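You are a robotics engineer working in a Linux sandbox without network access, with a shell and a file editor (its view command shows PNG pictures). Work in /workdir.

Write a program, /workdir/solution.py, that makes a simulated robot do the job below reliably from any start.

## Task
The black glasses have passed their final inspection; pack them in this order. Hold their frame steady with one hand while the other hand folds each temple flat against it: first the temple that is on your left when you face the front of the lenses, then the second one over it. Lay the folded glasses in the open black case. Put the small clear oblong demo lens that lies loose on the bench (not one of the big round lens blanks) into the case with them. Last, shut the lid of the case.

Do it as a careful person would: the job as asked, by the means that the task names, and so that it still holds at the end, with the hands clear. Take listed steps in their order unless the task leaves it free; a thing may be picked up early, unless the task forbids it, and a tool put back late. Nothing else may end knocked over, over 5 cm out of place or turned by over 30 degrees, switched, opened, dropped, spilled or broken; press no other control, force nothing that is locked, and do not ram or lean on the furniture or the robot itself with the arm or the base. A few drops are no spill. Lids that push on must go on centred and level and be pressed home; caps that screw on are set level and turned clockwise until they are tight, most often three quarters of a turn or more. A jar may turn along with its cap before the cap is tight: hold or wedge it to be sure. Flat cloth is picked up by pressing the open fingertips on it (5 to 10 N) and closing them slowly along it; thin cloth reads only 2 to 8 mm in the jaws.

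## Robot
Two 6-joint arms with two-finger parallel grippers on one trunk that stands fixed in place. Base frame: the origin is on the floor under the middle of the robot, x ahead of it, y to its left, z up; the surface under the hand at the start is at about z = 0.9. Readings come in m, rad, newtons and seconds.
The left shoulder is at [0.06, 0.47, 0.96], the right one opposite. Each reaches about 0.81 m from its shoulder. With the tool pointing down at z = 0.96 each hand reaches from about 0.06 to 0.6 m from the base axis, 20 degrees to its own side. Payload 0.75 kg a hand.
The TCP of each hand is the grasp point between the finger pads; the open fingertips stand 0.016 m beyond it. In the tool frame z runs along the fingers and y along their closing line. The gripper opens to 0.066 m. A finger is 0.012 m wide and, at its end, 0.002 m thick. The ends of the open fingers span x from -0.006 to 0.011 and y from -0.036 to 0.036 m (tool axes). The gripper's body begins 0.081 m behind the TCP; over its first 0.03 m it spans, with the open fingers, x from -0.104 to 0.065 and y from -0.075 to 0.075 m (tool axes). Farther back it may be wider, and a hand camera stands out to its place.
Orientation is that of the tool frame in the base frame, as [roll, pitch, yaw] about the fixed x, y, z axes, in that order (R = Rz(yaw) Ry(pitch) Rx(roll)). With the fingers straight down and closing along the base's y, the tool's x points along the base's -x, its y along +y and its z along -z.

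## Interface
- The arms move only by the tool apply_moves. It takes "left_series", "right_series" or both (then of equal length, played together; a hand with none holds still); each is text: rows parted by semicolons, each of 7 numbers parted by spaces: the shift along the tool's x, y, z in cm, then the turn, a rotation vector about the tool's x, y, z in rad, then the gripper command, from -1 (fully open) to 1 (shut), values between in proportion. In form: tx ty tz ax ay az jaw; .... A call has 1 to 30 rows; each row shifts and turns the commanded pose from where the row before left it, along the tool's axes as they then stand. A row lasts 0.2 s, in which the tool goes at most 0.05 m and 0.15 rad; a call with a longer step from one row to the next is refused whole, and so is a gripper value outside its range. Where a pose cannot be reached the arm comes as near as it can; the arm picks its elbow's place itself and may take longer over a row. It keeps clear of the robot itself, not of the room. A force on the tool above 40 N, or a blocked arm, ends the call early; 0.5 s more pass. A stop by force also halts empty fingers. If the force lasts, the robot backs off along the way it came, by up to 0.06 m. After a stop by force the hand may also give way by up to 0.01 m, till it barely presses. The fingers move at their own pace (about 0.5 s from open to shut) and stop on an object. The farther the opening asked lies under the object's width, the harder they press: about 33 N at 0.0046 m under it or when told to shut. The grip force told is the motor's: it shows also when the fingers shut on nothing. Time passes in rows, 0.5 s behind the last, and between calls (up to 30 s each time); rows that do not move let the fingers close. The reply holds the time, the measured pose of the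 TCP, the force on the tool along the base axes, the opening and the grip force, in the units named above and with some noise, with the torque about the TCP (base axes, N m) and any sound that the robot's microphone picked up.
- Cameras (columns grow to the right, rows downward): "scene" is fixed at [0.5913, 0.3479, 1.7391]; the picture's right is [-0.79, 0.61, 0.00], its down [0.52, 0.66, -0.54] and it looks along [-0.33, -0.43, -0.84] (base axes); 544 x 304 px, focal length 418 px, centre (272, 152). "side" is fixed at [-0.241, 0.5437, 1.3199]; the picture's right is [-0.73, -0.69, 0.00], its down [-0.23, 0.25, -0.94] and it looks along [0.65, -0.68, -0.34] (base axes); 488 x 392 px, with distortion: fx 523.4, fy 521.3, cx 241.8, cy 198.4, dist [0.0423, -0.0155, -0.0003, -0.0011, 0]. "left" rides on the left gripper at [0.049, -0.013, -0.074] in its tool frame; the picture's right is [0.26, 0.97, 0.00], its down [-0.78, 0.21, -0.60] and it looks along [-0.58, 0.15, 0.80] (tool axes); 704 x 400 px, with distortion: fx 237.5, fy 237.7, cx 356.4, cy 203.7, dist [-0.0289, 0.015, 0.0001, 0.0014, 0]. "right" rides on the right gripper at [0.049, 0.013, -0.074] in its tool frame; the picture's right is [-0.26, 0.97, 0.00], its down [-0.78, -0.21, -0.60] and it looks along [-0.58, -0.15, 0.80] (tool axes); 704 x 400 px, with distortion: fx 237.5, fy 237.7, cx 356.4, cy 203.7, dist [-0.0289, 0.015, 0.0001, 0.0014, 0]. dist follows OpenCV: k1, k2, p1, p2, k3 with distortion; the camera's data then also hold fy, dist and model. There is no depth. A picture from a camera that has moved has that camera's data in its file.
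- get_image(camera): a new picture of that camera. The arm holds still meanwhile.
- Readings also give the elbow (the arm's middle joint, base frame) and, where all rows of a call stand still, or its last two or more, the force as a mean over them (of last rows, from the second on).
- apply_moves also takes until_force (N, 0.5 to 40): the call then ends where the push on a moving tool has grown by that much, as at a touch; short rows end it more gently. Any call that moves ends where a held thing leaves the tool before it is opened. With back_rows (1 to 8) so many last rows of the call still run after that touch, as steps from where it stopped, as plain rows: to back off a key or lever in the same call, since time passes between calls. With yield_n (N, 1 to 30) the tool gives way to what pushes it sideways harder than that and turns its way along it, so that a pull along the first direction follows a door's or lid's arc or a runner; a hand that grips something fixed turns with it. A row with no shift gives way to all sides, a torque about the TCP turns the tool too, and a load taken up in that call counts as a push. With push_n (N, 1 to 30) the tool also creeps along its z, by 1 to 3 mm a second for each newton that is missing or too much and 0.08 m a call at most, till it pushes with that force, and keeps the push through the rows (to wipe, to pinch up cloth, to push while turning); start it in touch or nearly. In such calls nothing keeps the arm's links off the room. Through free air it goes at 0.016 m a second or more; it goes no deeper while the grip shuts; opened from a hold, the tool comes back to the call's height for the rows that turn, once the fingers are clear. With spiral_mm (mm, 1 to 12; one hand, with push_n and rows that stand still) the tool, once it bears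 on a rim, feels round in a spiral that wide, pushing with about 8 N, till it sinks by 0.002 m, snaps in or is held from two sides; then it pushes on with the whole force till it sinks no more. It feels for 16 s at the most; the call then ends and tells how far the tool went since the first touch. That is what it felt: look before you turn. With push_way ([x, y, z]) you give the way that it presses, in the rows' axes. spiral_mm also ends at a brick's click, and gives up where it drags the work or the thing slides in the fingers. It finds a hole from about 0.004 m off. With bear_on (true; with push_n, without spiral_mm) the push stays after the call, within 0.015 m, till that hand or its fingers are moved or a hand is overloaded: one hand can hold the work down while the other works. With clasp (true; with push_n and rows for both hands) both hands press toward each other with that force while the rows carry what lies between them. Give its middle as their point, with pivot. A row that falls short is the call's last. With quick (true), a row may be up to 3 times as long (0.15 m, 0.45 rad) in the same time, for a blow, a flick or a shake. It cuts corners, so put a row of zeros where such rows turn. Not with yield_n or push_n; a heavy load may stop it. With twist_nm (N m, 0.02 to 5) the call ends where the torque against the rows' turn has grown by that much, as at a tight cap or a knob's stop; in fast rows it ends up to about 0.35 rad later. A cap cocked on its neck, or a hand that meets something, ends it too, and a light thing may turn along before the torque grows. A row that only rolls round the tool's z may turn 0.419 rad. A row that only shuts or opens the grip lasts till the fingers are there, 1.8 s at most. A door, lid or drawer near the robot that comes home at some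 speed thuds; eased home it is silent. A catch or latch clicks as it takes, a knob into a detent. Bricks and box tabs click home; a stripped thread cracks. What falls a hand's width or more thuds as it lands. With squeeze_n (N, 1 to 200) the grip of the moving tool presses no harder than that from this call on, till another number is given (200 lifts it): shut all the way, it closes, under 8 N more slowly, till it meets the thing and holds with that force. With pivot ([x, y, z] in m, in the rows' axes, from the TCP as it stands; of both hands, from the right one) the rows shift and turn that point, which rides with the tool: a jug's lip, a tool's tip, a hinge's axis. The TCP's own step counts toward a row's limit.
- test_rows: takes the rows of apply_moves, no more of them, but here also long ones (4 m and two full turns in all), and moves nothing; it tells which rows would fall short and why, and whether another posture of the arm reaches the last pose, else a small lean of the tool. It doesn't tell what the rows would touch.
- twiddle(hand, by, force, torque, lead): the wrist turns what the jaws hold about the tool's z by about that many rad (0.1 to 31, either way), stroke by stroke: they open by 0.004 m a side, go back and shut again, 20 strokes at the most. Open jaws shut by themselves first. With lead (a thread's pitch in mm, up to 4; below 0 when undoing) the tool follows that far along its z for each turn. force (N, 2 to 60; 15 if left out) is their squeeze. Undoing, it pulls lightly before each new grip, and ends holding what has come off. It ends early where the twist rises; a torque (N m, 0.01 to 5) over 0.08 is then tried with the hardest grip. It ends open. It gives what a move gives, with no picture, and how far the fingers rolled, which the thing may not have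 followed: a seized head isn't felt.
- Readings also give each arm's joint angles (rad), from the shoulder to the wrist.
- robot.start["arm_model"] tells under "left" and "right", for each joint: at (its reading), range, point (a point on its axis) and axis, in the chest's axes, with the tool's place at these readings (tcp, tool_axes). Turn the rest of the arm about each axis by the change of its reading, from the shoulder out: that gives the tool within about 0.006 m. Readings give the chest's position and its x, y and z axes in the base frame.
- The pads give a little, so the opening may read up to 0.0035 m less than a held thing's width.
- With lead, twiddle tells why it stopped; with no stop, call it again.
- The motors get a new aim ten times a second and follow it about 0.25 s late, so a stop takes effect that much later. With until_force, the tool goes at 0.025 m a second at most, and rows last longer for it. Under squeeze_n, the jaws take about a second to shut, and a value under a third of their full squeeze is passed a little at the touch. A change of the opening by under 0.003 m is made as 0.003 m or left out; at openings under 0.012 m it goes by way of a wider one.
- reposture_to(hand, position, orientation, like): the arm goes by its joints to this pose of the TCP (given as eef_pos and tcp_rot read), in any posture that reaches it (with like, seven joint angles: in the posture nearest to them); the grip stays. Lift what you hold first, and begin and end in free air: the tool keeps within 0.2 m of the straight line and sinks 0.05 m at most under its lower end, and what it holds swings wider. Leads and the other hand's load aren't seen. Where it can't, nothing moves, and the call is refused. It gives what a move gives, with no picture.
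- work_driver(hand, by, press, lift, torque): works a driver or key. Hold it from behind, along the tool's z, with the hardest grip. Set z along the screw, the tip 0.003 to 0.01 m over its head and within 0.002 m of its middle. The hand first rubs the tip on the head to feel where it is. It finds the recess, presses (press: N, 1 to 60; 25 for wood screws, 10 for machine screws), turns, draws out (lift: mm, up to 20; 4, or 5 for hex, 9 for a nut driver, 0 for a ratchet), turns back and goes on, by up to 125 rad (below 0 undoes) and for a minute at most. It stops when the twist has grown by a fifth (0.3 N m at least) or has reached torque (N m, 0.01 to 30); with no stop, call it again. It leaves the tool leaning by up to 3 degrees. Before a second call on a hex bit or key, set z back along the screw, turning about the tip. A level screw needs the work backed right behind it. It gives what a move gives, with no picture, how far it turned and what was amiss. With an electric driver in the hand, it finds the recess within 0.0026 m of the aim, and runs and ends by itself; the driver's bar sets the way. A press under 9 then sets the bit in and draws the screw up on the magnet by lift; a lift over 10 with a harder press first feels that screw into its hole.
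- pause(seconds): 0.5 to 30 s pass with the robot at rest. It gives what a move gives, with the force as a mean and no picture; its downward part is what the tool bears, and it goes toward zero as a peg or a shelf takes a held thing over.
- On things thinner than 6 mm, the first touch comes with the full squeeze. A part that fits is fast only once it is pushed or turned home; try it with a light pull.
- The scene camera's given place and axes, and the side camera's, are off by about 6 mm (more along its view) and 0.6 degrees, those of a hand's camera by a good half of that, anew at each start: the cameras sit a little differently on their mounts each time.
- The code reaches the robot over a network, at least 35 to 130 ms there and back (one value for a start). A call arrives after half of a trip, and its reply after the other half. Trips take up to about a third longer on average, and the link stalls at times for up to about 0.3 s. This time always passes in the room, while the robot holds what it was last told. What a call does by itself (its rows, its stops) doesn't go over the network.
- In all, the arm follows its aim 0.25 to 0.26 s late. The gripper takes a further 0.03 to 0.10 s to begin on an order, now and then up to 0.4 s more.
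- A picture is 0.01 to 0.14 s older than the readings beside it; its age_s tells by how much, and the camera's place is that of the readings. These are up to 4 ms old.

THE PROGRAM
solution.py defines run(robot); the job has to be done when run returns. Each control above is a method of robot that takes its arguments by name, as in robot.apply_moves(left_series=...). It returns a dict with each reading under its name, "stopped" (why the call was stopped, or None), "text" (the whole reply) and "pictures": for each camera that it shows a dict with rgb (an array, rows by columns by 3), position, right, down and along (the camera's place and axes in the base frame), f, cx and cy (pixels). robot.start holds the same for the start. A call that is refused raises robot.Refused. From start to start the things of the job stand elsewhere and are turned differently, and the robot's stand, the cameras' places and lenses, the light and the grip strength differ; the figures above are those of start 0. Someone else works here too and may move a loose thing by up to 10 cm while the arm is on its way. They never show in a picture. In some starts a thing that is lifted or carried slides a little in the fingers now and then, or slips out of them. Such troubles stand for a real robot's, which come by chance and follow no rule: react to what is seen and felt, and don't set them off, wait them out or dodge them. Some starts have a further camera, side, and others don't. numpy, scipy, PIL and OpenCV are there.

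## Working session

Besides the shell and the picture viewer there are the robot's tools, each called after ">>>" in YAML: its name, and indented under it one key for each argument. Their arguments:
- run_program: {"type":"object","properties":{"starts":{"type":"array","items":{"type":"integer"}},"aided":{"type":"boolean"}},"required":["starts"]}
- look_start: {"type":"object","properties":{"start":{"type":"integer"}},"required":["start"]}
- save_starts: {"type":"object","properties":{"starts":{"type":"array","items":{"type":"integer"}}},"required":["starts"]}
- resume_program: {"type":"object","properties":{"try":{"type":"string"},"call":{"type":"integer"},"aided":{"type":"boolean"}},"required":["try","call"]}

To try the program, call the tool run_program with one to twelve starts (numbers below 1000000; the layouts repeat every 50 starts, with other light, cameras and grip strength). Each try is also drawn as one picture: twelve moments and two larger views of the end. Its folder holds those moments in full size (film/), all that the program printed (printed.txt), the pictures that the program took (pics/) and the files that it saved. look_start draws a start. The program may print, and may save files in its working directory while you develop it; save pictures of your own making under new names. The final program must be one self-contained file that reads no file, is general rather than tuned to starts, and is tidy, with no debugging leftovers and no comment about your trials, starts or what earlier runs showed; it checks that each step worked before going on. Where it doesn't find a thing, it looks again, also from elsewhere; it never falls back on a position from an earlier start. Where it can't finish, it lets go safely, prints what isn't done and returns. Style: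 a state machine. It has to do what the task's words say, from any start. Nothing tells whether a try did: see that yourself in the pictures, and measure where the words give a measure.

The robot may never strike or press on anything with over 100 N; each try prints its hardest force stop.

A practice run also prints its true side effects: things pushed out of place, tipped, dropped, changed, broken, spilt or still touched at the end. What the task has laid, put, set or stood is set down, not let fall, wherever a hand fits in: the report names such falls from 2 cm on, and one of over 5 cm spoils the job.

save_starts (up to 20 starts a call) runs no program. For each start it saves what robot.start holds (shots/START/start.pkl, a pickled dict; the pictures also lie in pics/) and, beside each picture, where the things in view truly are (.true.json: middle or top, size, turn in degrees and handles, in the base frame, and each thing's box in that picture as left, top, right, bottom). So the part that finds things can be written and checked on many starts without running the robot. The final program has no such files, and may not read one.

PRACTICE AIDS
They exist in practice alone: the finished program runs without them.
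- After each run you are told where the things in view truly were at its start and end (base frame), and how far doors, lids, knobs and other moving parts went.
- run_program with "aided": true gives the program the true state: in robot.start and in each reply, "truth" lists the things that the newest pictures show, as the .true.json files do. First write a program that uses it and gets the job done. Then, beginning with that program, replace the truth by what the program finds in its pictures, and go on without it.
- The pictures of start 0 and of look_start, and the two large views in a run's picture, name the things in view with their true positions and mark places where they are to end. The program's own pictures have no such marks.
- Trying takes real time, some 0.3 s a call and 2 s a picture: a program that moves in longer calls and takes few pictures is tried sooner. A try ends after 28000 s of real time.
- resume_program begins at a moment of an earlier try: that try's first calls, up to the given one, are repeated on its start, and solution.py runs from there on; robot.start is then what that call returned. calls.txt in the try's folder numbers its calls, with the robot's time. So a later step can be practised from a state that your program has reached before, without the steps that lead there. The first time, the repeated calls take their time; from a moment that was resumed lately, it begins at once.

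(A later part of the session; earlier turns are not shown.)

```bash
cd /workdir/dev; cat parts/p6*
```

```text
# ---------------------------------------------------------------- where the hands go

AMPLE = 0.012  # slack beyond which one way is as good as another
LEFT_TEMPLE, RIGHT_TEMPLE = 0, 1
FOLDED = Glasses.FOLDED
Grip = collections.namedtuple("Grip", "pose opening squeeze press widths")
Errand = collections.namedtuple("Errand", "arm grip spot")  # with a spot, the thing is only to be moved there


def at_tips(axes, point):
    """The tool's pose that has these axes and puts the fingertips at a point."""
    return frame(axes, point - axes @ TIPS)


def frame_grips(any_way=False):
    """Pinches on one lens of the glasses; unless any way will do, the camera has the temples in view."""
    for lean, side, flip in itertools.product(rad([0, 12, -12, 24, -24, 34, -34]), (-1, 1), (-1, 1)):
        if any_way or flip == side:
            axes = rz(side * rad(5)) @ ry(lean) @ rz(np.pi * (flip < 0)) @ DOWN
            tips = [side * 0.035, -0.0012, 0.012] + 0.01 * axes[:, 2]
            yield Grip(at_tips(axes, tips), 0.034, 200, 0.0, (0.0035, 0.0105))


def lens_grips(any_way=False):
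    """Grips on the lens's edge, with the fingertips on the bench; along it, unless any way will do."""
    for lean, quarter in itertools.product(rad([0, 10, -10, 20, -20, 30, -30]), range(4)):
        pose = at_tips(rz(quarter * np.pi / 2) @ ry(lean) @ DOWN, [0, 0, 0.005 * abs(lean) - 0.0022])
        if quarter % 2:
            yield Grip(pose, WIDEST, 14, 0.0035, (0.0475, 0.0545))
        elif any_way:
            yield Grip(pose, 0.052, 14, 0.0035, (0.0275, 0.0345))


def grips_on(thing, any_way=False):
    return (frame_grips if type(thing) is Glasses else lens_grips)(any_way)


def temple_push(temple, angle, slant):
    """In the glasses' frame: shut fingertips against the outer side of a temple at this angle."""
    side = 1 if temple == RIGHT_TEMPLE else -1
    tips = Glasses.HINGE * [side, 1, 1] + rz(side * angle) @ [side * 0.008, 0.085, 0]
    return at_tips(rz(-side * slant[0]) @ rx(-slant[1]) @ rz(np.pi / 2) @ DOWN, tips)


def lid_grips():
    """In the lid's frame: pinches on the wall at its free edge, with one finger slanting down to its floor."""
    for slant, cant, roll in itertools.product(
            rad([45, 24, 14, 60, 75, 90]), rad([0, 15, -15, 27, -27, 36, -36]), (0, np.pi)):
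        across, along = rx(slant) @ UP, rx(slant) @ [0, 1, 0]
        width = np.array([0, -0.001, 0.014]) @ across
        depth = 0.012 / np.sin(slant) - 0.005 * abs(cant)
        tips = [0, -0.03, Case.HINGE[2]] + depth * along + width / 2 * across
        pose = at_tips(rx(np.pi / 2 + slant) @ ry(cant) @ rz(roll) @ DOWN, tips)
        yield Grip(pose, 0.034, 15, 0.0, (0.0015, 0.019))


def lid_push(case, angle, axes):
    """Shut fingertips on the lid's back at this angle; as it turns, they slide a little toward its hinge."""
    out, back = (np.interp(angle, rad([0, 35, 70]), mm) / 1000 for mm in ([51, 53, 60], [19, 22, 26]))
    return case.pose @ at_tips(axes, Case.HINGE + rx(-angle) @ [0, -out, back])


class Space:
    """What an arm has to keep clear of. Fingers and load may touch the bench and the work, if there is any."""

    def __init__(self, arm, room, width, other, things, work=(), load=None):
        self.arm, self.room, self.width, self.other, self.at_work = arm, room, width, other, len(work) > 0
        far = [np.full((1, 3), 9.0)]
        self.aside = cKDTree(np.vstack(far + [thing.points() for thing in things]))
        self.all = cKDTree(np.vstack([self.aside.data] + [thing.points() for thing in work]))
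        self.load = np.zeros((0, 3)) if load is None else load.points()[::3]

    def slack(self, joints):
        """By how much the arm at these joint angles could be off without harm."""
        reach = 0.15 * leeway(joints)
        if reach < 0:
            return reach
        balls = self.arm.balls(joints, self.width)
        load = np.column_stack([carry(self.arm.forward(joints), self.load), np.full(len(self.load), 0.003)])
        ends, rest = np.vstack([load, balls[:FINGERS]]), balls[FINGERS:]
        wary = rest if self.at_work else np.vstack([ends, rest])
        return min(reach,
                   (wary[:, 2] - wary[:, 3]).min() - BENCH,
                   self.room.clearance(wary).min() - 0.012,
                   self.room.clearance(ends).min() + 0.02,
                   gap(wary, self.other) - 0.015,
                   gap(ends, self.other[FINGERS:]) - 0.01,
                   (self.all.query(rest[:, :3])[0] - rest[:, 3]).min() - 0.004,
                   (self.aside.query(ends[:, :3])[0] - ends[:, 3]).min())

    def least(self, path, bound=-0.01):
        """The least slack along a path of joint angles; it gives up once that is under a bound."""
        least = AMPLE
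        for joints in path:
            least = min(least, self.slack(joints))
            if least <= bound:
                break
        return least

    def along(self, poses, bound=-0.01):
        """The least slack on straight lines through poses."""
        way = poses[:1] + [pose for a, b in zip(poses, poses[1:]) for pose in straight(a, b, 0.04, 0.3)]
        path = [self.arm.solve(pose) for pose in way]
        reach = 0.15 * min(map(leeway, path))
        return reach if reach <= bound else self.least(path, bound)

    def detours(self, start, goal):
        """Places to go by: none at first, then higher and higher ones, then any."""
        yield []
        for rise in (0.025, 0.05, 0.08, 0.12):
            over = [self.arm.solve(self.arm.in_reach(shifted(self.arm.forward(end), rise * UP)))
                    for end in (start, goal)]
            yield from (over[:1], over[1:], over)
        chance = np.random.default_rng(0)
        for scale in np.linspace(0.1, 0.6, 150):
            aside = scale * chance.normal([0, -0.7, 0.3, 0, 0, 0], [0.7, 0.5, 0.7, 0.7, 0.7, 1])
            yield [start + (goal - start) * t + aside for t in np.sort(chance.uniform(size=2))]

    def route(self, goal):
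        """A clear path of joint angles from where the arm is."""
        start = self.arm.joints
        enough = min(AMPLE, self.slack(start), self.slack(goal)) - 0.002

        def options():
            for vias in self.detours(start, goal):
                yield [joints for a, b in zip([start] + vias, vias + [goal]) for joints in self.arm.swing(a, b)]

        return choose(options(), self.least, f"way for the {self.arm.side} arm", enough, min(enough, 0) - 0.006)


def rate(options, slack, enough=AMPLE, least=0.0):
    """The first option with enough slack, or else the one with the most over the least; and its slack."""
    found = None, -1.0
    for option in options:
        value = slack(option, least)
        if value >= enough:
            return option, AMPLE
        if value > least:
            found, least = (option, value), value
    return found


def choose(options, slack, what, enough=AMPLE, least=0.0):
    found = rate(options, slack, enough, least)[0]
    if found is None:
        raise Setback(f"there is no clear {what}")
    return found


class Planner:
    """Knows where the things are, and works out grips and poses that keep clear of everything else."""

    def __init__(self, body, room):
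        self.body, self.room = body, room
        self.things = {}  # by kind: what lies on the bench or in the case
        self.held = {}    # by arm: what it holds, in the tool's frame
        self.grips = {}   # by arm: its latest grip
        self.packed = {}  # by kind: what lies in the case, in the case's frame
        self.attempts = collections.Counter()  # by arm and pose: what has been tried in vain

    def note(self, thing):
        """Take a new measurement; what lies in the case goes with it."""
        self.things[type(thing)] = thing
        if type(thing) is Case:
            self.things.update({kind: inside.placed(thing.pose @ inside.pose) for kind, inside in self.packed.items()})

    def note_packed(self, thing):
        self.note(thing)
        self.packed[type(thing)] = thing.placed(inverse(self.things[Case].pose) @ thing.pose)

    def handicap(self, arm, pose, more=0):
        """The slack that counts against a grip or a berth for the attempts made with it."""
        key = arm, pose.round(3).tobytes()
        self.attempts[key] += more
        return 0.005 * self.attempts[key]

    def space(self, arm, width, work=(), load=None, without=(), other=None):
        """The arm's space, with some things taken as work and some kinds left out."""
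        partner = self.body.other(arm)
        things = list(self.things.values())
        if other is None:
            other = partner.balls(partner.joints, partner.width)
            if partner in self.held:
                things.append(self.in_hand(partner))
        left_out = {type(thing) for thing in [*work, load]} | set(without)
        return Space(arm, self.room, width, other, [thing for thing in things if type(thing) not in left_out],
                     work, load)

    def in_hand(self, arm):
        return self.held[arm].placed(arm.pose @ self.held[arm].pose)

    def home(self, arm):
        return arm.solve(frame(DOWN, [0.24, np.sign(arm.shoulder[1]) * 0.36, BENCH + 0.19]))

    def aside(self, arm):
        """The other arm's balls as it waits for this one to do its work."""
        partner = self.body.other(arm)
        return partner.balls(self.home(partner), WIDEST)

    @staticmethod
    def way_in(arm, pose, drop=None):
        """Two stops before a pose, and the pose. The last stretch is a drop, or else along the fingers."""
        low = arm.in_reach(backed(pose, 0.03) if drop is None else shifted(pose, drop * UP))
        return [arm.in_reach(backed(low, 0.05)), low, pose]

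    def viewpoints(self, arm, points, count):
        """Joint angles from which the hand's camera has these points in clear view, from different sides."""
        space = self.space(arm, WIDEST, load=self.held.get(arm))
        target, options = points.mean(0), []
        for bearing, tilt, roll, distance in itertools.product(
                rad(np.arange(0, 360, 45)), rad([12, 35]), rad(np.arange(0, 360, 45)), (0.2, 0.26)):
            axes = rz(bearing) @ ry(tilt) @ rz(roll) @ DOWN
            camera = target - distance * axes @ unit(np.array([-0.24, 0, 1]))
            pose = frame(axes, camera - axes @ arm.mount[:3, 3])
            joints = arm.solve(pose)
            if pose[2, 3] > BENCH + 0.11 and leeway(joints) > 0.1 and camera[2] - target[2] > 0.7 * distance:
                _, down, ahead = carry(inverse(pose @ arm.mount), points).T
                hidden = np.mean(np.abs(down / ahead + 0.5) > 0.33)  # out of the strip above the fingers
                options.append((joints, camera, hidden))
        last, cameras = arm.joints, []
        for _ in range(count):
            options.sort(key=lambda option: np.abs(option[0] - last).sum() + 6 * option[2])
            for joints, camera, _ in options:
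                if all(norm(camera - used) > 0.08 for used in cameras) and space.slack(joints) > AMPLE:
                    last = joints
                    cameras.append(camera)
                    yield joints
                    break

    # ---- taking things up and passing them on

    def grip_slack(self, arm, thing, grip, bound):
        way = self.way_in(arm, thing.pose @ grip.pose)
        if min(leeway(arm.solve(pose)) for pose in way) < 0:
            return -1.0
        space = self.space(arm, grip.opening, [thing], other=self.aside(arm))
        return space.along(way, bound) - self.handicap(arm, grip.pose)

    def packing_grips(self, arm, thing):
        """The grips in which a hand could have a thing folded and then stow it, each with its slack."""
        rated = []
        for grip in grips_on(thing):
            load = thing.placed(inverse(grip.pose))
            slack = self.stowage(arm, load)[1]
            if slack > 0 and not thing.ready:
                slack = min(slack, self.station(arm, load)[1])
            if slack > 0:
                rated.append((Errand(arm, grip, None), slack))
        return rated

    def fetch(self, thing, rated, least=0.0):
        """The best of these rated errands for a thing as it lies, and its slack."""
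        def slack(option, bound):
            errand, most = option
            return most if most <= bound else min(most, self.grip_slack(errand.arm, thing, errand.grip, bound))

        option, value = rate(rated, slack, AMPLE * 2 / 3, least)
        return (option[0], min(option[1], value)) if option else (None, value)

    def spots(self, thing):
        """Free places for a thing between the arms."""
        others = cKDTree(np.vstack([[[9.0, 9.0]]] + [other.points()[:, :2] for other in self.things.values()
                                                     if type(other) is not type(thing)]))
        shape = thing.lying(np.eye(3), BENCH)
        for x, y, yaw in itertools.product(self.room.edge + np.arange(0.04, 0.24, 0.02),
                                           np.arange(-0.2, 0.21, 0.02), rad(np.arange(0, 360, 20))):
            spot = shape.placed(frame(rz(yaw), [x, y, 0]) @ shape.pose)
            points = spot.points()[::2]
            if self.room.bears(points) and others.query(points[:, :2])[0].min() > 0.025:
                yield spot

    def relay(self, thing, takes, thens):
        """The errand, from the first rated ones, that leaves a thing where one of the second ones fits it."""
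        def bother(spot):
            stretch = max(norm(spot.pose[:3, 3] - arm.shoulder) for arm in self.body.arms)
            inside = min(spot.points()[:, 0].min() - self.room.edge, 0.05)
            return stretch - inside + 0.01 * apart(spot.pose, thing.pose)[1]

        takes = [take for take in takes if take[1] > 0]
        most = min(max((slack for _, slack in rated), default=0.0) for rated in (takes, thens))
        found, least = None, 0.0
        for spot in sorted(self.spots(thing), key=bother) if most > 0 else ():
            then = self.fetch(spot, thens, least)[1]
            if then > least:
                errand, slack = self.fetch(spot, takes, least)
                if errand:
                    found, least = errand._replace(spot=spot), min(slack, then)
                if least >= most - 0.002:
                    break
        return found, least - 0.002

    def errands(self, thing):
        """Rated ways to take a thing: to pack it at once, to move it first, or to fold it and then move it."""
        def takes(any_way):
            return [(Errand(arm, grip, None), self.grip_slack(arm, thing, grip, 0.0))
                    for arm in self.body.arms[::-1] for grip in grips_on(thing, any_way)]

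        thens = []
        for arm in self.body.arms:
            thens.append(self.packing_grips(arm, thing))
            yield self.fetch(thing, thens[-1])
        for then in thens:
            yield self.relay(thing, takes(any_way=True), then)
        if not thing.ready:
            folded = thing.bent(FOLDED)
            holds = [(errand, min(slack, self.station(errand.arm, thing.placed(inverse(errand.grip.pose)))[1]))
                     for errand, slack in takes(any_way=False) if slack > 0]
            for arm in self.body.arms:
                yield self.relay(folded, holds, self.packing_grips(arm, folded))

    def errand(self, thing):
        return choose(self.errands(thing), lambda rated, _: rated[1], f"way to take the {thing.NAME}", AMPLE / 2)[0]

    def free_spot(self, arm, wanted=None):
        """Where an arm can set its load down: at the wanted spot, or else near it."""
        load = self.held[arm]
        near = (wanted or self.in_hand(arm)).middle()

        def spots():
            yield from [load.placed(wanted.pose)] if wanted else []
            yield from sorted(self.spots(load), key=lambda spot: norm(spot.middle() - near))

        def slack(spot, bound):
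            space = self.space(arm, self.grips[arm].opening, [spot], other=self.aside(arm))
            way = self.way_in(arm, spot.pose @ inverse(load.pose))
            return space.along(way, bound) - self.handicap(arm, spot.pose)

        return choose(spots(), slack, f"spot for the {load.NAME}", 0.0, -0.005)

    # ---- folding

    def slant(self, holder, joints, load, temple, least=0.0):
        """How the free hand is best slanted to fold a temple of what the other holds, and its slack."""
        pose = holder.forward(joints) @ load.pose
        done = Glasses(pose, FOLDED * [1, temple == RIGHT_TEMPLE])
        space = self.space(self.body.other(holder), 0.0, [done], other=holder.balls(joints, 0.007))

        def slack(slant, bound):
            poses = [pose @ temple_push(temple, angle, slant) for angle in rad([-15, 15, 45, 70, 95])]
            return space.along([backed(poses[0], 0.05), *poses, shifted(poses[-1], 0.04 * pose[:3, 1])], bound)

        return rate(itertools.product(rad([22, 32, 12]), rad([82, 70])), slack, AMPLE / 3, least)

    def station(self, holder, load):
        """The joint angles at which an arm best holds the glasses up for the other one, and the slack."""
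        space = self.space(holder, 0.007, load=load, other=self.aside(holder))
        side = np.sign(holder.shoulder[1])

        def slack(joints, bound):
            least = space.least([joints])
            for temple in (LEFT_TEMPLE, RIGHT_TEMPLE):
                if least > bound:
                    least = min(least, self.slant(holder, joints, load, temple, bound)[1])
            return least

        poses = (frame(rz(np.pi / 2 + side * yaw) @ rx(rad(38)), [self.room.edge + x, side * y, BENCH + z])
                 for z, x, y, yaw in itertools.product((0.05, 0.07, 0.1, 0.13), (0.09, 0.06), (0.02, -0.02, 0.06),
                                                       rad([65, 50, 80, 35])))
        return rate((holder.solve(pose @ inverse(load.pose)) for pose in poses), slack, AMPLE * 2 / 3)

    # ---- packing

    def berths(self, load):
        """Where a thing may lie in the case, in the case's frame, and the drop that leads there."""
        if type(load) is Glasses:
            for tilt, side in itertools.product(rad([0, 8, -8, 15, -15]), (1, -1)):
                stood = load.bent(FOLDED).lying(rz(np.pi * (side < 0)) @ rx(tilt), Case.FLOOR)
                yield shifted(stood.pose, [0, -0.011 * side, 0]), 0.04
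            return
        under = carry(inverse(self.things[Case].pose), self.things[Glasses].points())
        under = under[np.abs(under[:, 0]) < 0.04]
        tops = {y: under[np.abs(under[:, 1] - y) < 0.02, 2].max(initial=Case.FLOOR)
                for y in (0.0, 0.006, -0.006, 0.012, -0.012)}
        y = min(tops, key=lambda y: round(tops[y] / 0.01))
        for tilt, side in itertools.product(rad([0, 10, -10, 20, -20]), (1, -1)):
            yield frame(rz(np.pi * (side < 0)) @ rx(tilt), [0, y, tops[y] + 0.011]), 0.035

    def stowage(self, arm, load, least=0.0):
        """The best berth for what an arm holds, with its drop, and the slack."""
        case = self.things[Case]
        glasses = type(load) is Glasses
        space = self.space(arm, 0.02 if glasses else WIDEST, [case] if glasses else [case, self.things[Glasses]],
                           load.bent(FOLDED) if glasses else load, without=self.packed, other=self.aside(arm))

        def slack(berth, bound):
            way = self.way_in(arm, case.pose @ berth[0] @ inverse(load.pose), berth[1])
            return space.along(way, bound) - self.handicap(arm, berth[0])

        return rate(self.berths(load), slack, AMPLE * 2 / 3, least)

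    # ---- the lid

    def lid_turn(self, goals):
        """A grip on the lid and the first goal that it reaches: an angle, and a shift of the case."""
        arm, case = self.body.left, self.things[Case]
        space = self.space(arm, 0.034, [case], without=self.packed, other=self.aside(arm))
        for least, goal in itertools.product((0.004, 0.0), goals):
            frames = case.lid_frames(case.standing(*goal), 5)

            def slack(grip, bound):
                poses = [lid @ grip.pose for lid in frames]
                way = self.way_in(arm, poses[0]) + poses[1:] + [arm.in_reach(backed(poses[-1], 0.045))]
                return space.along(way, bound) - self.handicap(arm, grip.pose)

            grip = rate(lid_grips(), slack, least=least)[0]
            if grip is not None:
                return grip, goal
        return None

    def lid_sweep(self, case, axes):
        """The poses that push the lid over: down behind it, and then along its arc."""
        poses = [lid_push(case, angle, axes) for angle in np.linspace(case.angles[0], rad(3), 10)]
        behind = shifted(poses[0], case.pose[:3, :3] @ rx(-case.angles[0]) @ [0, 0, 0.016])
        return self.way_in(self.body.left, behind, 0.04) + poses

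    def lid_axes(self):
        """The tool's axes, in the case's frame, for pushing the lid over."""
        case = self.things[Case]
        space = self.space(self.body.left, 0.0, [case], without=self.packed, other=self.aside(self.body.left))
        options = (rx(lean) @ ry(cant) @ rz(roll) @ DOWN for lean, cant, roll in itertools.product(
            rad([0, -12, 10, 20, 30]), rad([0, 20, -20, 35, -35]), rad([0, 180, 90, 270])))
        return choose(options, lambda axes, bound: space.along(self.lid_sweep(case, axes), bound), "push on the lid")
```

```bash
cd /workdir/dev; cat parts/p7* parts/p8*
```

```text
# ---------------------------------------------------------------- what the hands do

# Where the left hand looks from at first, mirrored for the right one:
# x, y, z, yaw, pitch, roll and the fingers' opening.
SURVEY = [(0.26, 0.09, 1.10, 40, -20, -20, WIDEST), (0.27, 0.07, 1.08, 70, 0, -40, 0.0),
          (0.25, 0.30, 1.07, 40, -10, -40, WIDEST), (0.36, 0.25, 1.14, 50, -20, -40, WIDEST),
          (0.25, 0.30, 1.07, 0, -20, -10, 0.0), (0.32, 0.20, 1.05, -30, 10, 10, WIDEST),
          (0.37, 0.12, 1.10, -50, -10, -10, WIDEST), (0.28, 0.25, 1.09, -110, -10, 30, 0.0)]


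class Hands:
    """The robot's skills. Each checks its own outcome, and raises Setback where that is not right."""

    def __init__(self, body):
        self.body = body
        self.plan = None
        self.tracked = False  # whether the latest look bore a thing's place out
        self.exits = {}    # by arm: the pose that leads away from what it is at
        self.missing = {}  # by kind: how a thing lay before it went from its place

    # ---- getting about

    def travel(self, arm, joints, opening=WIDEST):
        self.draw_back(arm)
        load = self.plan.held.get(arm)
        if load is None:
            arm.opening = opening
        path = self.plan.space(arm, max(arm.width, arm.opening), load=load).route(joints)
        self.body.follow({arm: path}, rest=2)

    def draw_back(self, arm):
        if arm in self.exits:
            self.body.glide(arm, [self.exits.pop(arm)], step=0.012)

    def park(self, arm):
        if np.abs(arm.joints - self.plan.home(arm)).max() > 0.05:
            self.travel(arm, self.plan.home(arm))

    # ---- seeing

    def survey(self):
        """Look the bench over with both hands, calibrate, and find the things."""
        views = []
        for x, y, z, yaw, pitch, roll, opening in SURVEY:
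            pose = frame(rx(rad(roll)) @ ry(rad(pitch)) @ rz(rad(yaw)) @ DOWN, [x, y, z])
            paths = {}
            for arm, goal in zip(self.body.arms, (pose, MIRROR @ pose @ MIRROR)):
                arm.opening = opening
                paths[arm] = arm.swing(arm.joints, arm.solve(goal), 0.04, 0.13)
            self.body.follow(paths, rest=2)
            views += [self.body.look(arm) for arm in self.body.arms]
        if calibrate(self.body.arms, views) < 100:
            raise Setback("the pictures of the bench do not agree")
        self.plan = Planner(self.body, Room(views))
        for kind in (Case, Glasses, Lens):
            thing = search(kind(np.eye(4), kind.AS_FOUND).shapes(), views, (0.42, 0.0), (0.26, 0.5), 20)
            if thing.seen:
                self.plan.note(thing)
            else:
                self.missing[kind] = thing
        self.plan.room.leave_out(self.plan.things.values())

    def look_round(self, arm, points, count):
        other = self.body.other(arm)
        if other not in self.plan.held:
            self.park(other)
        views = []
        for joints in self.plan.viewpoints(arm, points, count):
            self.travel(arm, joints)
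            views.append(self.body.look(arm))
        return views

    def lose(self, thing, why):
        self.plan.things.pop(type(thing), None)
        self.plan.packed.pop(type(thing), None)
        self.missing[type(thing)] = thing
        raise Setback(f"lost track of the {thing.NAME}: {why}")

    def track(self, kind, views):
        """Fit a thing anew; the newest view has to show it where it was."""
        before = self.plan.things[kind]
        thing = before.fit(views, kind.RESTING)
        newest = thing.placed(thing.pose).judge(views[-1:])
        if not newest.seen:
            moved = search(before.shapes(), views[-1:], before.pose[:2, 3], 0.12)
            if moved.seen and moved.merit > newest.merit + 10 and moved.off(thing) > 0.01:
                self.lose(moved, "seen elsewhere")
            if newest.probes > 40 and newest.support < 0.6 * kind.CONVINCING:
                self.lose(before, "not seen in place")
        self.tracked = thing.seen
        if thing.seen:
            self.plan.note(thing)
        return self.plan.things[kind]

    def inspect(self, arm, kind, count):
        views = self.look_round(arm, self.plan.things[kind].points(), count)
        if not views:
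            raise Setback(f"there is no clear view of the {kind.NAME}")
        self.track(kind, views)
        return views

    def find(self, kind):
        """Look for a thing where it was last, and then all over the bench."""
        plan, last = self.plan, self.missing[kind]
        grid = floor_plan(plan.room.edge + np.array([0.08, 0.22]), np.arange(-0.4, 0.41, 0.16), BENCH)
        places = sorted(grid.reshape(-1, 3), key=lambda place: norm(place - last.middle()))
        for place in [np.append(last.middle()[:2], BENCH)] + places:
            arm = self.body.left if place[1] > -0.02 else self.body.right
            views = self.look_round(arm, place + floor_plan([-0.08, 0.08], [-0.08, 0.08], 0).reshape(-1, 3), 3)
            thing = search(last.shapes(any_way=True), views, place[:2], 0.15) if views else last.placed(last.pose)
            if thing.seen:
                del self.missing[kind]
                plan.note(thing)
                if kind is not Case and Case in plan.things and plan.things[Case].holds(thing):
                    plan.note_packed(thing)
                return
        raise Setback(f"the {kind.NAME} cannot be found")

    def refit_load(self, arm, view):
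        """Measure how the held thing sits in the fingers."""
        load = self.plan.held[arm]
        if arm.width < 0.8 * self.plan.grips[arm].widths[0]:
            self.slipped(arm)
        firm, slid = (load.fit([view.from_frame(view.tool)], spread, 20) for spread in (load.HELD, load.SLID))
        if slid.seen and slid.merit > 1.15 * firm.merit + 2:
            self.plan.held[arm] = slid

    def slipped(self, arm):
        thing = self.plan.in_hand(arm)
        del self.plan.held[arm]
        self.lose(thing, "slipped out of the fingers")

    # ---- taking up and setting down

    def close_in(self, arm, aim, measure, opening=WIDEST, drop=None):
        """Go to the last stop before the pose that aim() gives, measuring on the way."""
        self.travel(arm, arm.solve(self.plan.way_in(arm, aim(), drop)[0]), opening)
        views = [self.body.look(arm)]
        measure(views)
        for _ in range(3):
            stop = self.plan.way_in(arm, aim(), drop)[1]
            self.body.glide(arm, [stop], within=0.002)
            views.append(self.body.look(arm))
            measure(views)
            if apart(stop, self.plan.way_in(arm, aim(), drop)[1])[0] < 0.006:
                break
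        self.exits[arm] = self.plan.way_in(arm, aim(), drop)[1]
        return aim()

    def grasp(self, arm, grip):
        self.body.jaws(arm, 0.0, grip.squeeze)
        width = arm.width
        if not grip.widths[0] < width < grip.widths[1]:
            self.body.jaws(arm, grip.opening)
            raise Setback(f"the grip has missed: the fingers stopped {width * 1000:.0f} mm apart")

    def pick(self, arm, kind, grip):
        plan = self.plan
        self.park(self.body.other(arm))
        plan.handicap(arm, grip.pose, 1)
        pose = self.close_in(arm, lambda: plan.things[kind].pose @ grip.pose,
                             lambda views: self.track(kind, views), grip.opening)
        if not self.tracked:
            self.lose(plan.things[kind], "not made out from close by")
        if grip.press:
            self.body.glide(arm, [backed(pose, 0.008)], step=0.008, within=0.002)
            self.body.glide(arm, [shifted(pose, -grip.press * UP)], step=0.005, free=False)
        else:
            self.body.glide(arm, [pose], step=0.008, within=0.002)
        self.grasp(arm, grip)
        plan.held[arm] = plan.things.pop(kind).placed(inverse(grip.pose))
        plan.grips[arm] = grip
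        self.draw_back(arm)
        self.refit_load(arm, self.body.look(arm))
        plan.handicap(arm, grip.pose, -1)

    def put(self, arm, place, measure, press, opening, drop=None):
        """Set the held thing down with the pose that place() gives."""
        plan = self.plan

        def measure_both(views):
            self.refit_load(arm, views[-1])
            measure(views)

        pose = self.close_in(arm, lambda: place() @ inverse(plan.held[arm].pose), measure_both, drop=drop)
        self.body.glide(arm, [shifted(pose, 0.008 * UP)], step=0.008, within=0.002)
        self.body.glide(arm, [shifted(pose, -press * UP)], step=0.004, free=False)
        thing = plan.in_hand(arm)
        self.body.jaws(arm, opening)
        del plan.held[arm]
        plan.note(thing)
        self.draw_back(arm)

    def set_down(self, arm, spot):
        self.plan.handicap(arm, spot.pose, 1)
        self.put(arm, lambda: spot.pose, lambda views: None, 0.002, self.plan.grips[arm].opening)
        self.track(type(spot), [self.body.look(arm)])

    def stow(self, arm, berth, drop):
        """Lay what an arm holds in the case."""
        plan = self.plan
        kind = type(plan.held[arm])
        plan.handicap(arm, berth, 1)
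        self.put(arm, lambda: plan.things[Case].pose @ berth, lambda views: self.track(Case, views),
                 0.0015, 0.018 if kind is Glasses else WIDEST, drop)
        plan.note_packed(plan.things[kind])

    def check_packed(self, arm):
        """See that the things in the case lie in it."""
        plan = self.plan
        views = self.inspect(arm, Case, 3)
        for kind in list(plan.packed):
            thing = plan.things[kind].settle(views, kind.PACKED, 8 if kind is Glasses else 40)
            if not (thing.seen and plan.things[Case].holds(thing)):
                self.lose(thing, "not seen in the case")
            plan.note_packed(thing)

    # ---- folding

    def temple_angle(self, holder, temple):
        """Measure a temple's angle with the camera of the hand that holds the glasses."""
        view = self.body.look(holder)
        load, view = self.plan.held[holder], view.from_frame(view.tool)
        angle = load.swung(temple, 0).fit([view], load.HELD, 20).temple_shown(view, temple)
        self.plan.held[holder] = load.swung(temple, angle)
        return angle

    def fold(self, holder, temple):
        """Sweep a temple round with the free hand's shut fingers until it is seen to lie flat."""
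        body, plan = self.body, self.plan
        arm = body.other(holder)
        self.refit_load(holder, body.look(holder))
        start = self.temple_angle(holder, temple) - rad(15)
        slant = plan.slant(holder, holder.joints, plan.held[holder], temple, -0.006)[0]
        if slant is None:
            raise Setback("the free hand cannot reach the temple")
        offset = np.eye(4)  # from the holding arm's reckoning to the other one's

        def push(angle):
            return offset @ plan.in_hand(holder).pose @ temple_push(temple, angle, slant)

        self.travel(arm, arm.solve(backed(push(start), 0.05)), 0.0)
        seen = plan.in_hand(holder).fit([body.look(arm)], [0.005] * 3 + [0.02] * 3 + [0.02] * 2, 20)
        if seen.seen:
            offset = seen.pose @ inverse(plan.in_hand(holder).pose)
        self.exits[arm] = backed(push(start), 0.05)
        body.glide(arm, [push(start)], within=0.002)
        aim, reached = FOLDED[temple] - rad(10), 0.0
        for _ in range(5):
            self.exits[arm] = shifted(push(aim), 0.04 * plan.in_hand(holder).pose[:3, 1])
            body.glide(arm, [push(angle) for angle in np.linspace(start, aim, int((aim - start) / 0.1) + 2)[1:]],
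                       free=False)
            before, reached = reached, self.temple_angle(holder, temple) or aim  # the fingers may hide it
            short = FOLDED[temple] - reached
            if not rad(0.7) < short < rad(30) or reached - before < 0.4 * (aim - start):
                break
            start, aim = aim, aim + max(short, rad(3))
        self.draw_back(arm)
        self.temple_angle(holder, temple)
        if not plan.held[holder].folded(temple):
            raise Setback("the temple does not lie flat")

    # ---- the lid

    def measure_lid(self):
        """Measure the lid's angle, and the case's place with it."""
        case = self.plan.things[Case]
        views = self.look_round(self.body.left, case.points(), 3)
        seen = best(case.bent([angle]).settle(views, Case.PUSHED, 3) for angle in np.linspace(0, Case.OPEN, 12))
        if not seen.seen:
            self.lose(case, "not seen in place")
        shut = seen.angles[0] < rad(12 if self.body.clicked else 3)
        self.plan.note(seen.bent([0.0]) if shut else seen)

    def turn_lid(self, grip, goal):
        """Take the lid by its edge and bring it to an angle, with the case on its bottom."""
        arm, plan = self.body.left, self.plan
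        self.park(self.body.right)
        plan.handicap(arm, grip.pose, 1)

        def way():
            case = plan.things[Case]
            return [lid @ grip.pose for lid in case.lid_frames(case.standing(*goal), 10)]

        self.close_in(arm, lambda: way()[0], lambda views: self.track(Case, views), grip.opening)
        self.body.glide(arm, way()[:1], step=0.008, within=0.002)
        self.grasp(arm, grip)
        try:
            self.body.glide(arm, way()[1:], step=0.008, free=False)
            plan.note(plan.things[Case].standing(*goal))
        finally:
            self.exits[arm] = arm.in_reach(backed(arm.pose, 0.045))
            self.body.jaws(arm, grip.opening)
        self.draw_back(arm)

    def shut_lid(self):
        """Push the upright lid over until it falls shut."""
        arm, plan = self.body.left, self.plan
        axes = plan.lid_axes()
        self.body.clicked = False
        self.close_in(arm, lambda: plan.lid_sweep(plan.things[Case], axes)[2],
                      lambda views: self.track(Case, views), 0.0, 0.04)
        way = plan.lid_sweep(plan.things[Case], axes)
        self.body.glide(arm, [way[2]], step=0.01, within=0.002)
        try:
            self.body.glide(arm, way[3:], step=0.008, free=False)
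        finally:
            self.exits[arm] = arm.in_reach(shifted(arm.pose, 0.04 * UP))
        self.draw_back(arm)


# ---------------------------------------------------------------- the job

class State(enum.Enum):
    SURVEY = enum.auto()
    TAKE_GLASSES = enum.auto()
    FOLD_FIRST = enum.auto()
    FOLD_SECOND = enum.auto()
    STOW_GLASSES = enum.auto()
    TAKE_LENS = enum.auto()
    STOW_LENS = enum.auto()
    RAISE_LID = enum.auto()
    SHUT_LID = enum.auto()
    RIGHT_CASE = enum.auto()
    SET_DOWN = enum.auto()
    RECOVER = enum.auto()
    FINISH = enum.auto()
    DONE = enum.auto()


class Job:
    """The state machine. Each state is a method that does its step and returns the next state."""

    VISITS = {State.SURVEY: 2, State.SHUT_LID: 5, State.RECOVER: 30}  # allowed; 12 for any other state

    def __init__(self, robot):
        self.robot = robot
        self.body = Body(robot)
        self.hands = Hands(self.body)
        self.errand = None  # what the latest thing was taken for

    @property
    def plan(self):
        return self.hands.plan

    def run(self):
        state, visits = State.SURVEY, collections.Counter()
        while state is not State.DONE:
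            visits[state] += 1
            if visits[state] > self.VISITS.get(state, 12):
                state = State.FINISH
            try:
                state = getattr(self, state.name.lower())()
            except (Setback, self.robot.Refused) as trouble:
                print(f"{state.name}: {trouble}")
                state = State.RECOVER

    def next_step(self):
        """The state that follows from how things stand."""
        plan = self.plan
        case = plan.things[Case]
        due = next((kind for kind in (Glasses, Lens) if kind not in plan.packed), None)
        for load in plan.held.values():
            spot = self.errand.spot
            if case.tipped or type(load) is not due or spot and (load.ready or not spot.ready):
                return State.SET_DOWN
            if not load.ready:
                return State.FOLD_SECOND if load.folded(LEFT_TEMPLE) else State.FOLD_FIRST
            return State.STOW_GLASSES if due is Glasses else State.STOW_LENS
        if case.tipped:
            return State.RIGHT_CASE
        if due:
            return State.TAKE_GLASSES if due is Glasses else State.TAKE_LENS
        lid = case.angles[0]
        return State.RAISE_LID if lid > rad(92) else State.SHUT_LID if lid > 0 else State.FINISH

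    def survey(self):
        self.hands.survey()
        return State.RECOVER if self.hands.missing else self.next_step()

    def take(self, kind):
        self.errand = self.plan.errand(self.plan.things[kind])
        self.hands.pick(self.errand.arm, kind, self.errand.grip)
        return self.next_step()

    def take_glasses(self):
        return self.take(Glasses)

    def take_lens(self):
        return self.take(Lens)

    def set_down(self):
        arm = self.errand.arm
        self.hands.park(self.body.other(arm))
        self.hands.set_down(arm, self.plan.free_spot(arm, self.errand.spot))
        return self.next_step()

    def fold(self, temple):
        holder = self.errand.arm
        load = self.plan.held[holder]
        if self.plan.slant(holder, holder.joints, load, temple)[1] <= 0:
            station = self.plan.station(holder, load)[0]
            if station is None:
                return State.SET_DOWN
            self.hands.park(self.body.other(holder))
            self.hands.travel(holder, station)
        self.hands.fold(holder, temple)
        return self.next_step()

    def fold_first(self):
        return self.fold(LEFT_TEMPLE)

    def fold_second(self):
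        return self.fold(RIGHT_TEMPLE)

    def stow(self):
        """Lay the load in the case, or down again if the grip does not suit the case."""
        arm, plan = self.errand.arm, self.plan
        if plan.stowage(arm, plan.held[arm], -0.004)[0] is not None:
            self.hands.refit_load(arm, self.hands.inspect(arm, Case, 2)[-1])
        berth = plan.stowage(arm, plan.held[arm], -0.004)[0]
        if berth is None:
            return State.SET_DOWN
        self.hands.stow(arm, *berth)
        self.hands.check_packed(arm)
        return self.next_step()

    stow_glasses = stow_lens = stow

    def right_case(self):
        """Bring a case that has tipped onto its lid back onto its bottom."""
        turning = self.plan.lid_turn([(Case.OPEN - rad(6), 0.0), (Case.OPEN, 0.0)])
        if turning is None:
            raise Setback("there is no clear grip on the lid")
        self.hands.turn_lid(*turning)
        self.hands.measure_lid()
        return self.next_step()

    def raise_lid(self):
        """Turn the lid past upright in the fingers: a push on it as it lies back would only shove the case."""
        now = self.plan.things[Case].angles[0]
        goals = [(rad(76), 0.0), (rad(82), 0.0), (rad(88), 0.0), (rad(88), 0.025)]
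        goals += [(now - stroke, 0.0) for stroke in rad([35, 20]) if now - stroke > rad(88)]
        turning = self.plan.lid_turn(goals)
        if turning is None:
            if now < rad(102):
                return State.SHUT_LID
            raise Setback("there is no clear grip on the lid")
        self.hands.turn_lid(*turning)
        self.hands.measure_lid()
        return self.next_step()

    def shut_lid(self):
        self.hands.shut_lid()
        self.hands.measure_lid()
        return self.next_step()

    def recover(self):
        """Get the hands clear, find what has gone from its place, and go on from there."""
        hands = self.hands
        if self.plan is None:
            return State.SURVEY
        for arm in self.body.arms[::-1]:
            hands.draw_back(arm)
        for arm in list(self.plan.held):
            hands.refit_load(arm, self.body.look(arm))
        for kind in (Case, Glasses, Lens):
            if kind in hands.missing:
                hands.find(kind)
        return self.next_step()

    def finish(self):
        """Let go of what is still held, take the hands away, and say what is left undone."""
        undone = self.undone()
        for arm in self.body.arms[::-1] if self.plan else ():
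            try:
                if arm in self.plan.held:
                    self.hands.set_down(arm, self.plan.free_spot(arm))
                self.hands.park(arm)
            except (Setback, self.robot.Refused) as trouble:
                print(f"FINISH: {trouble}")
        print("Not done: " + ", ".join(undone) + "." if undone else "The glasses and the lens are packed.")
        return State.DONE

    def undone(self):
        packed = self.plan.packed if self.plan else ()
        case = self.plan.things.get(Case) if self.plan else None
        steps = {"folding and packing the glasses": Glasses in packed, "packing the demo lens": Lens in packed,
                 "shutting the lid": case is not None and case.angles[0] <= 0}
        return [step for step, done in steps.items() if not done]


def run(robot):
    Job(robot).run()
```

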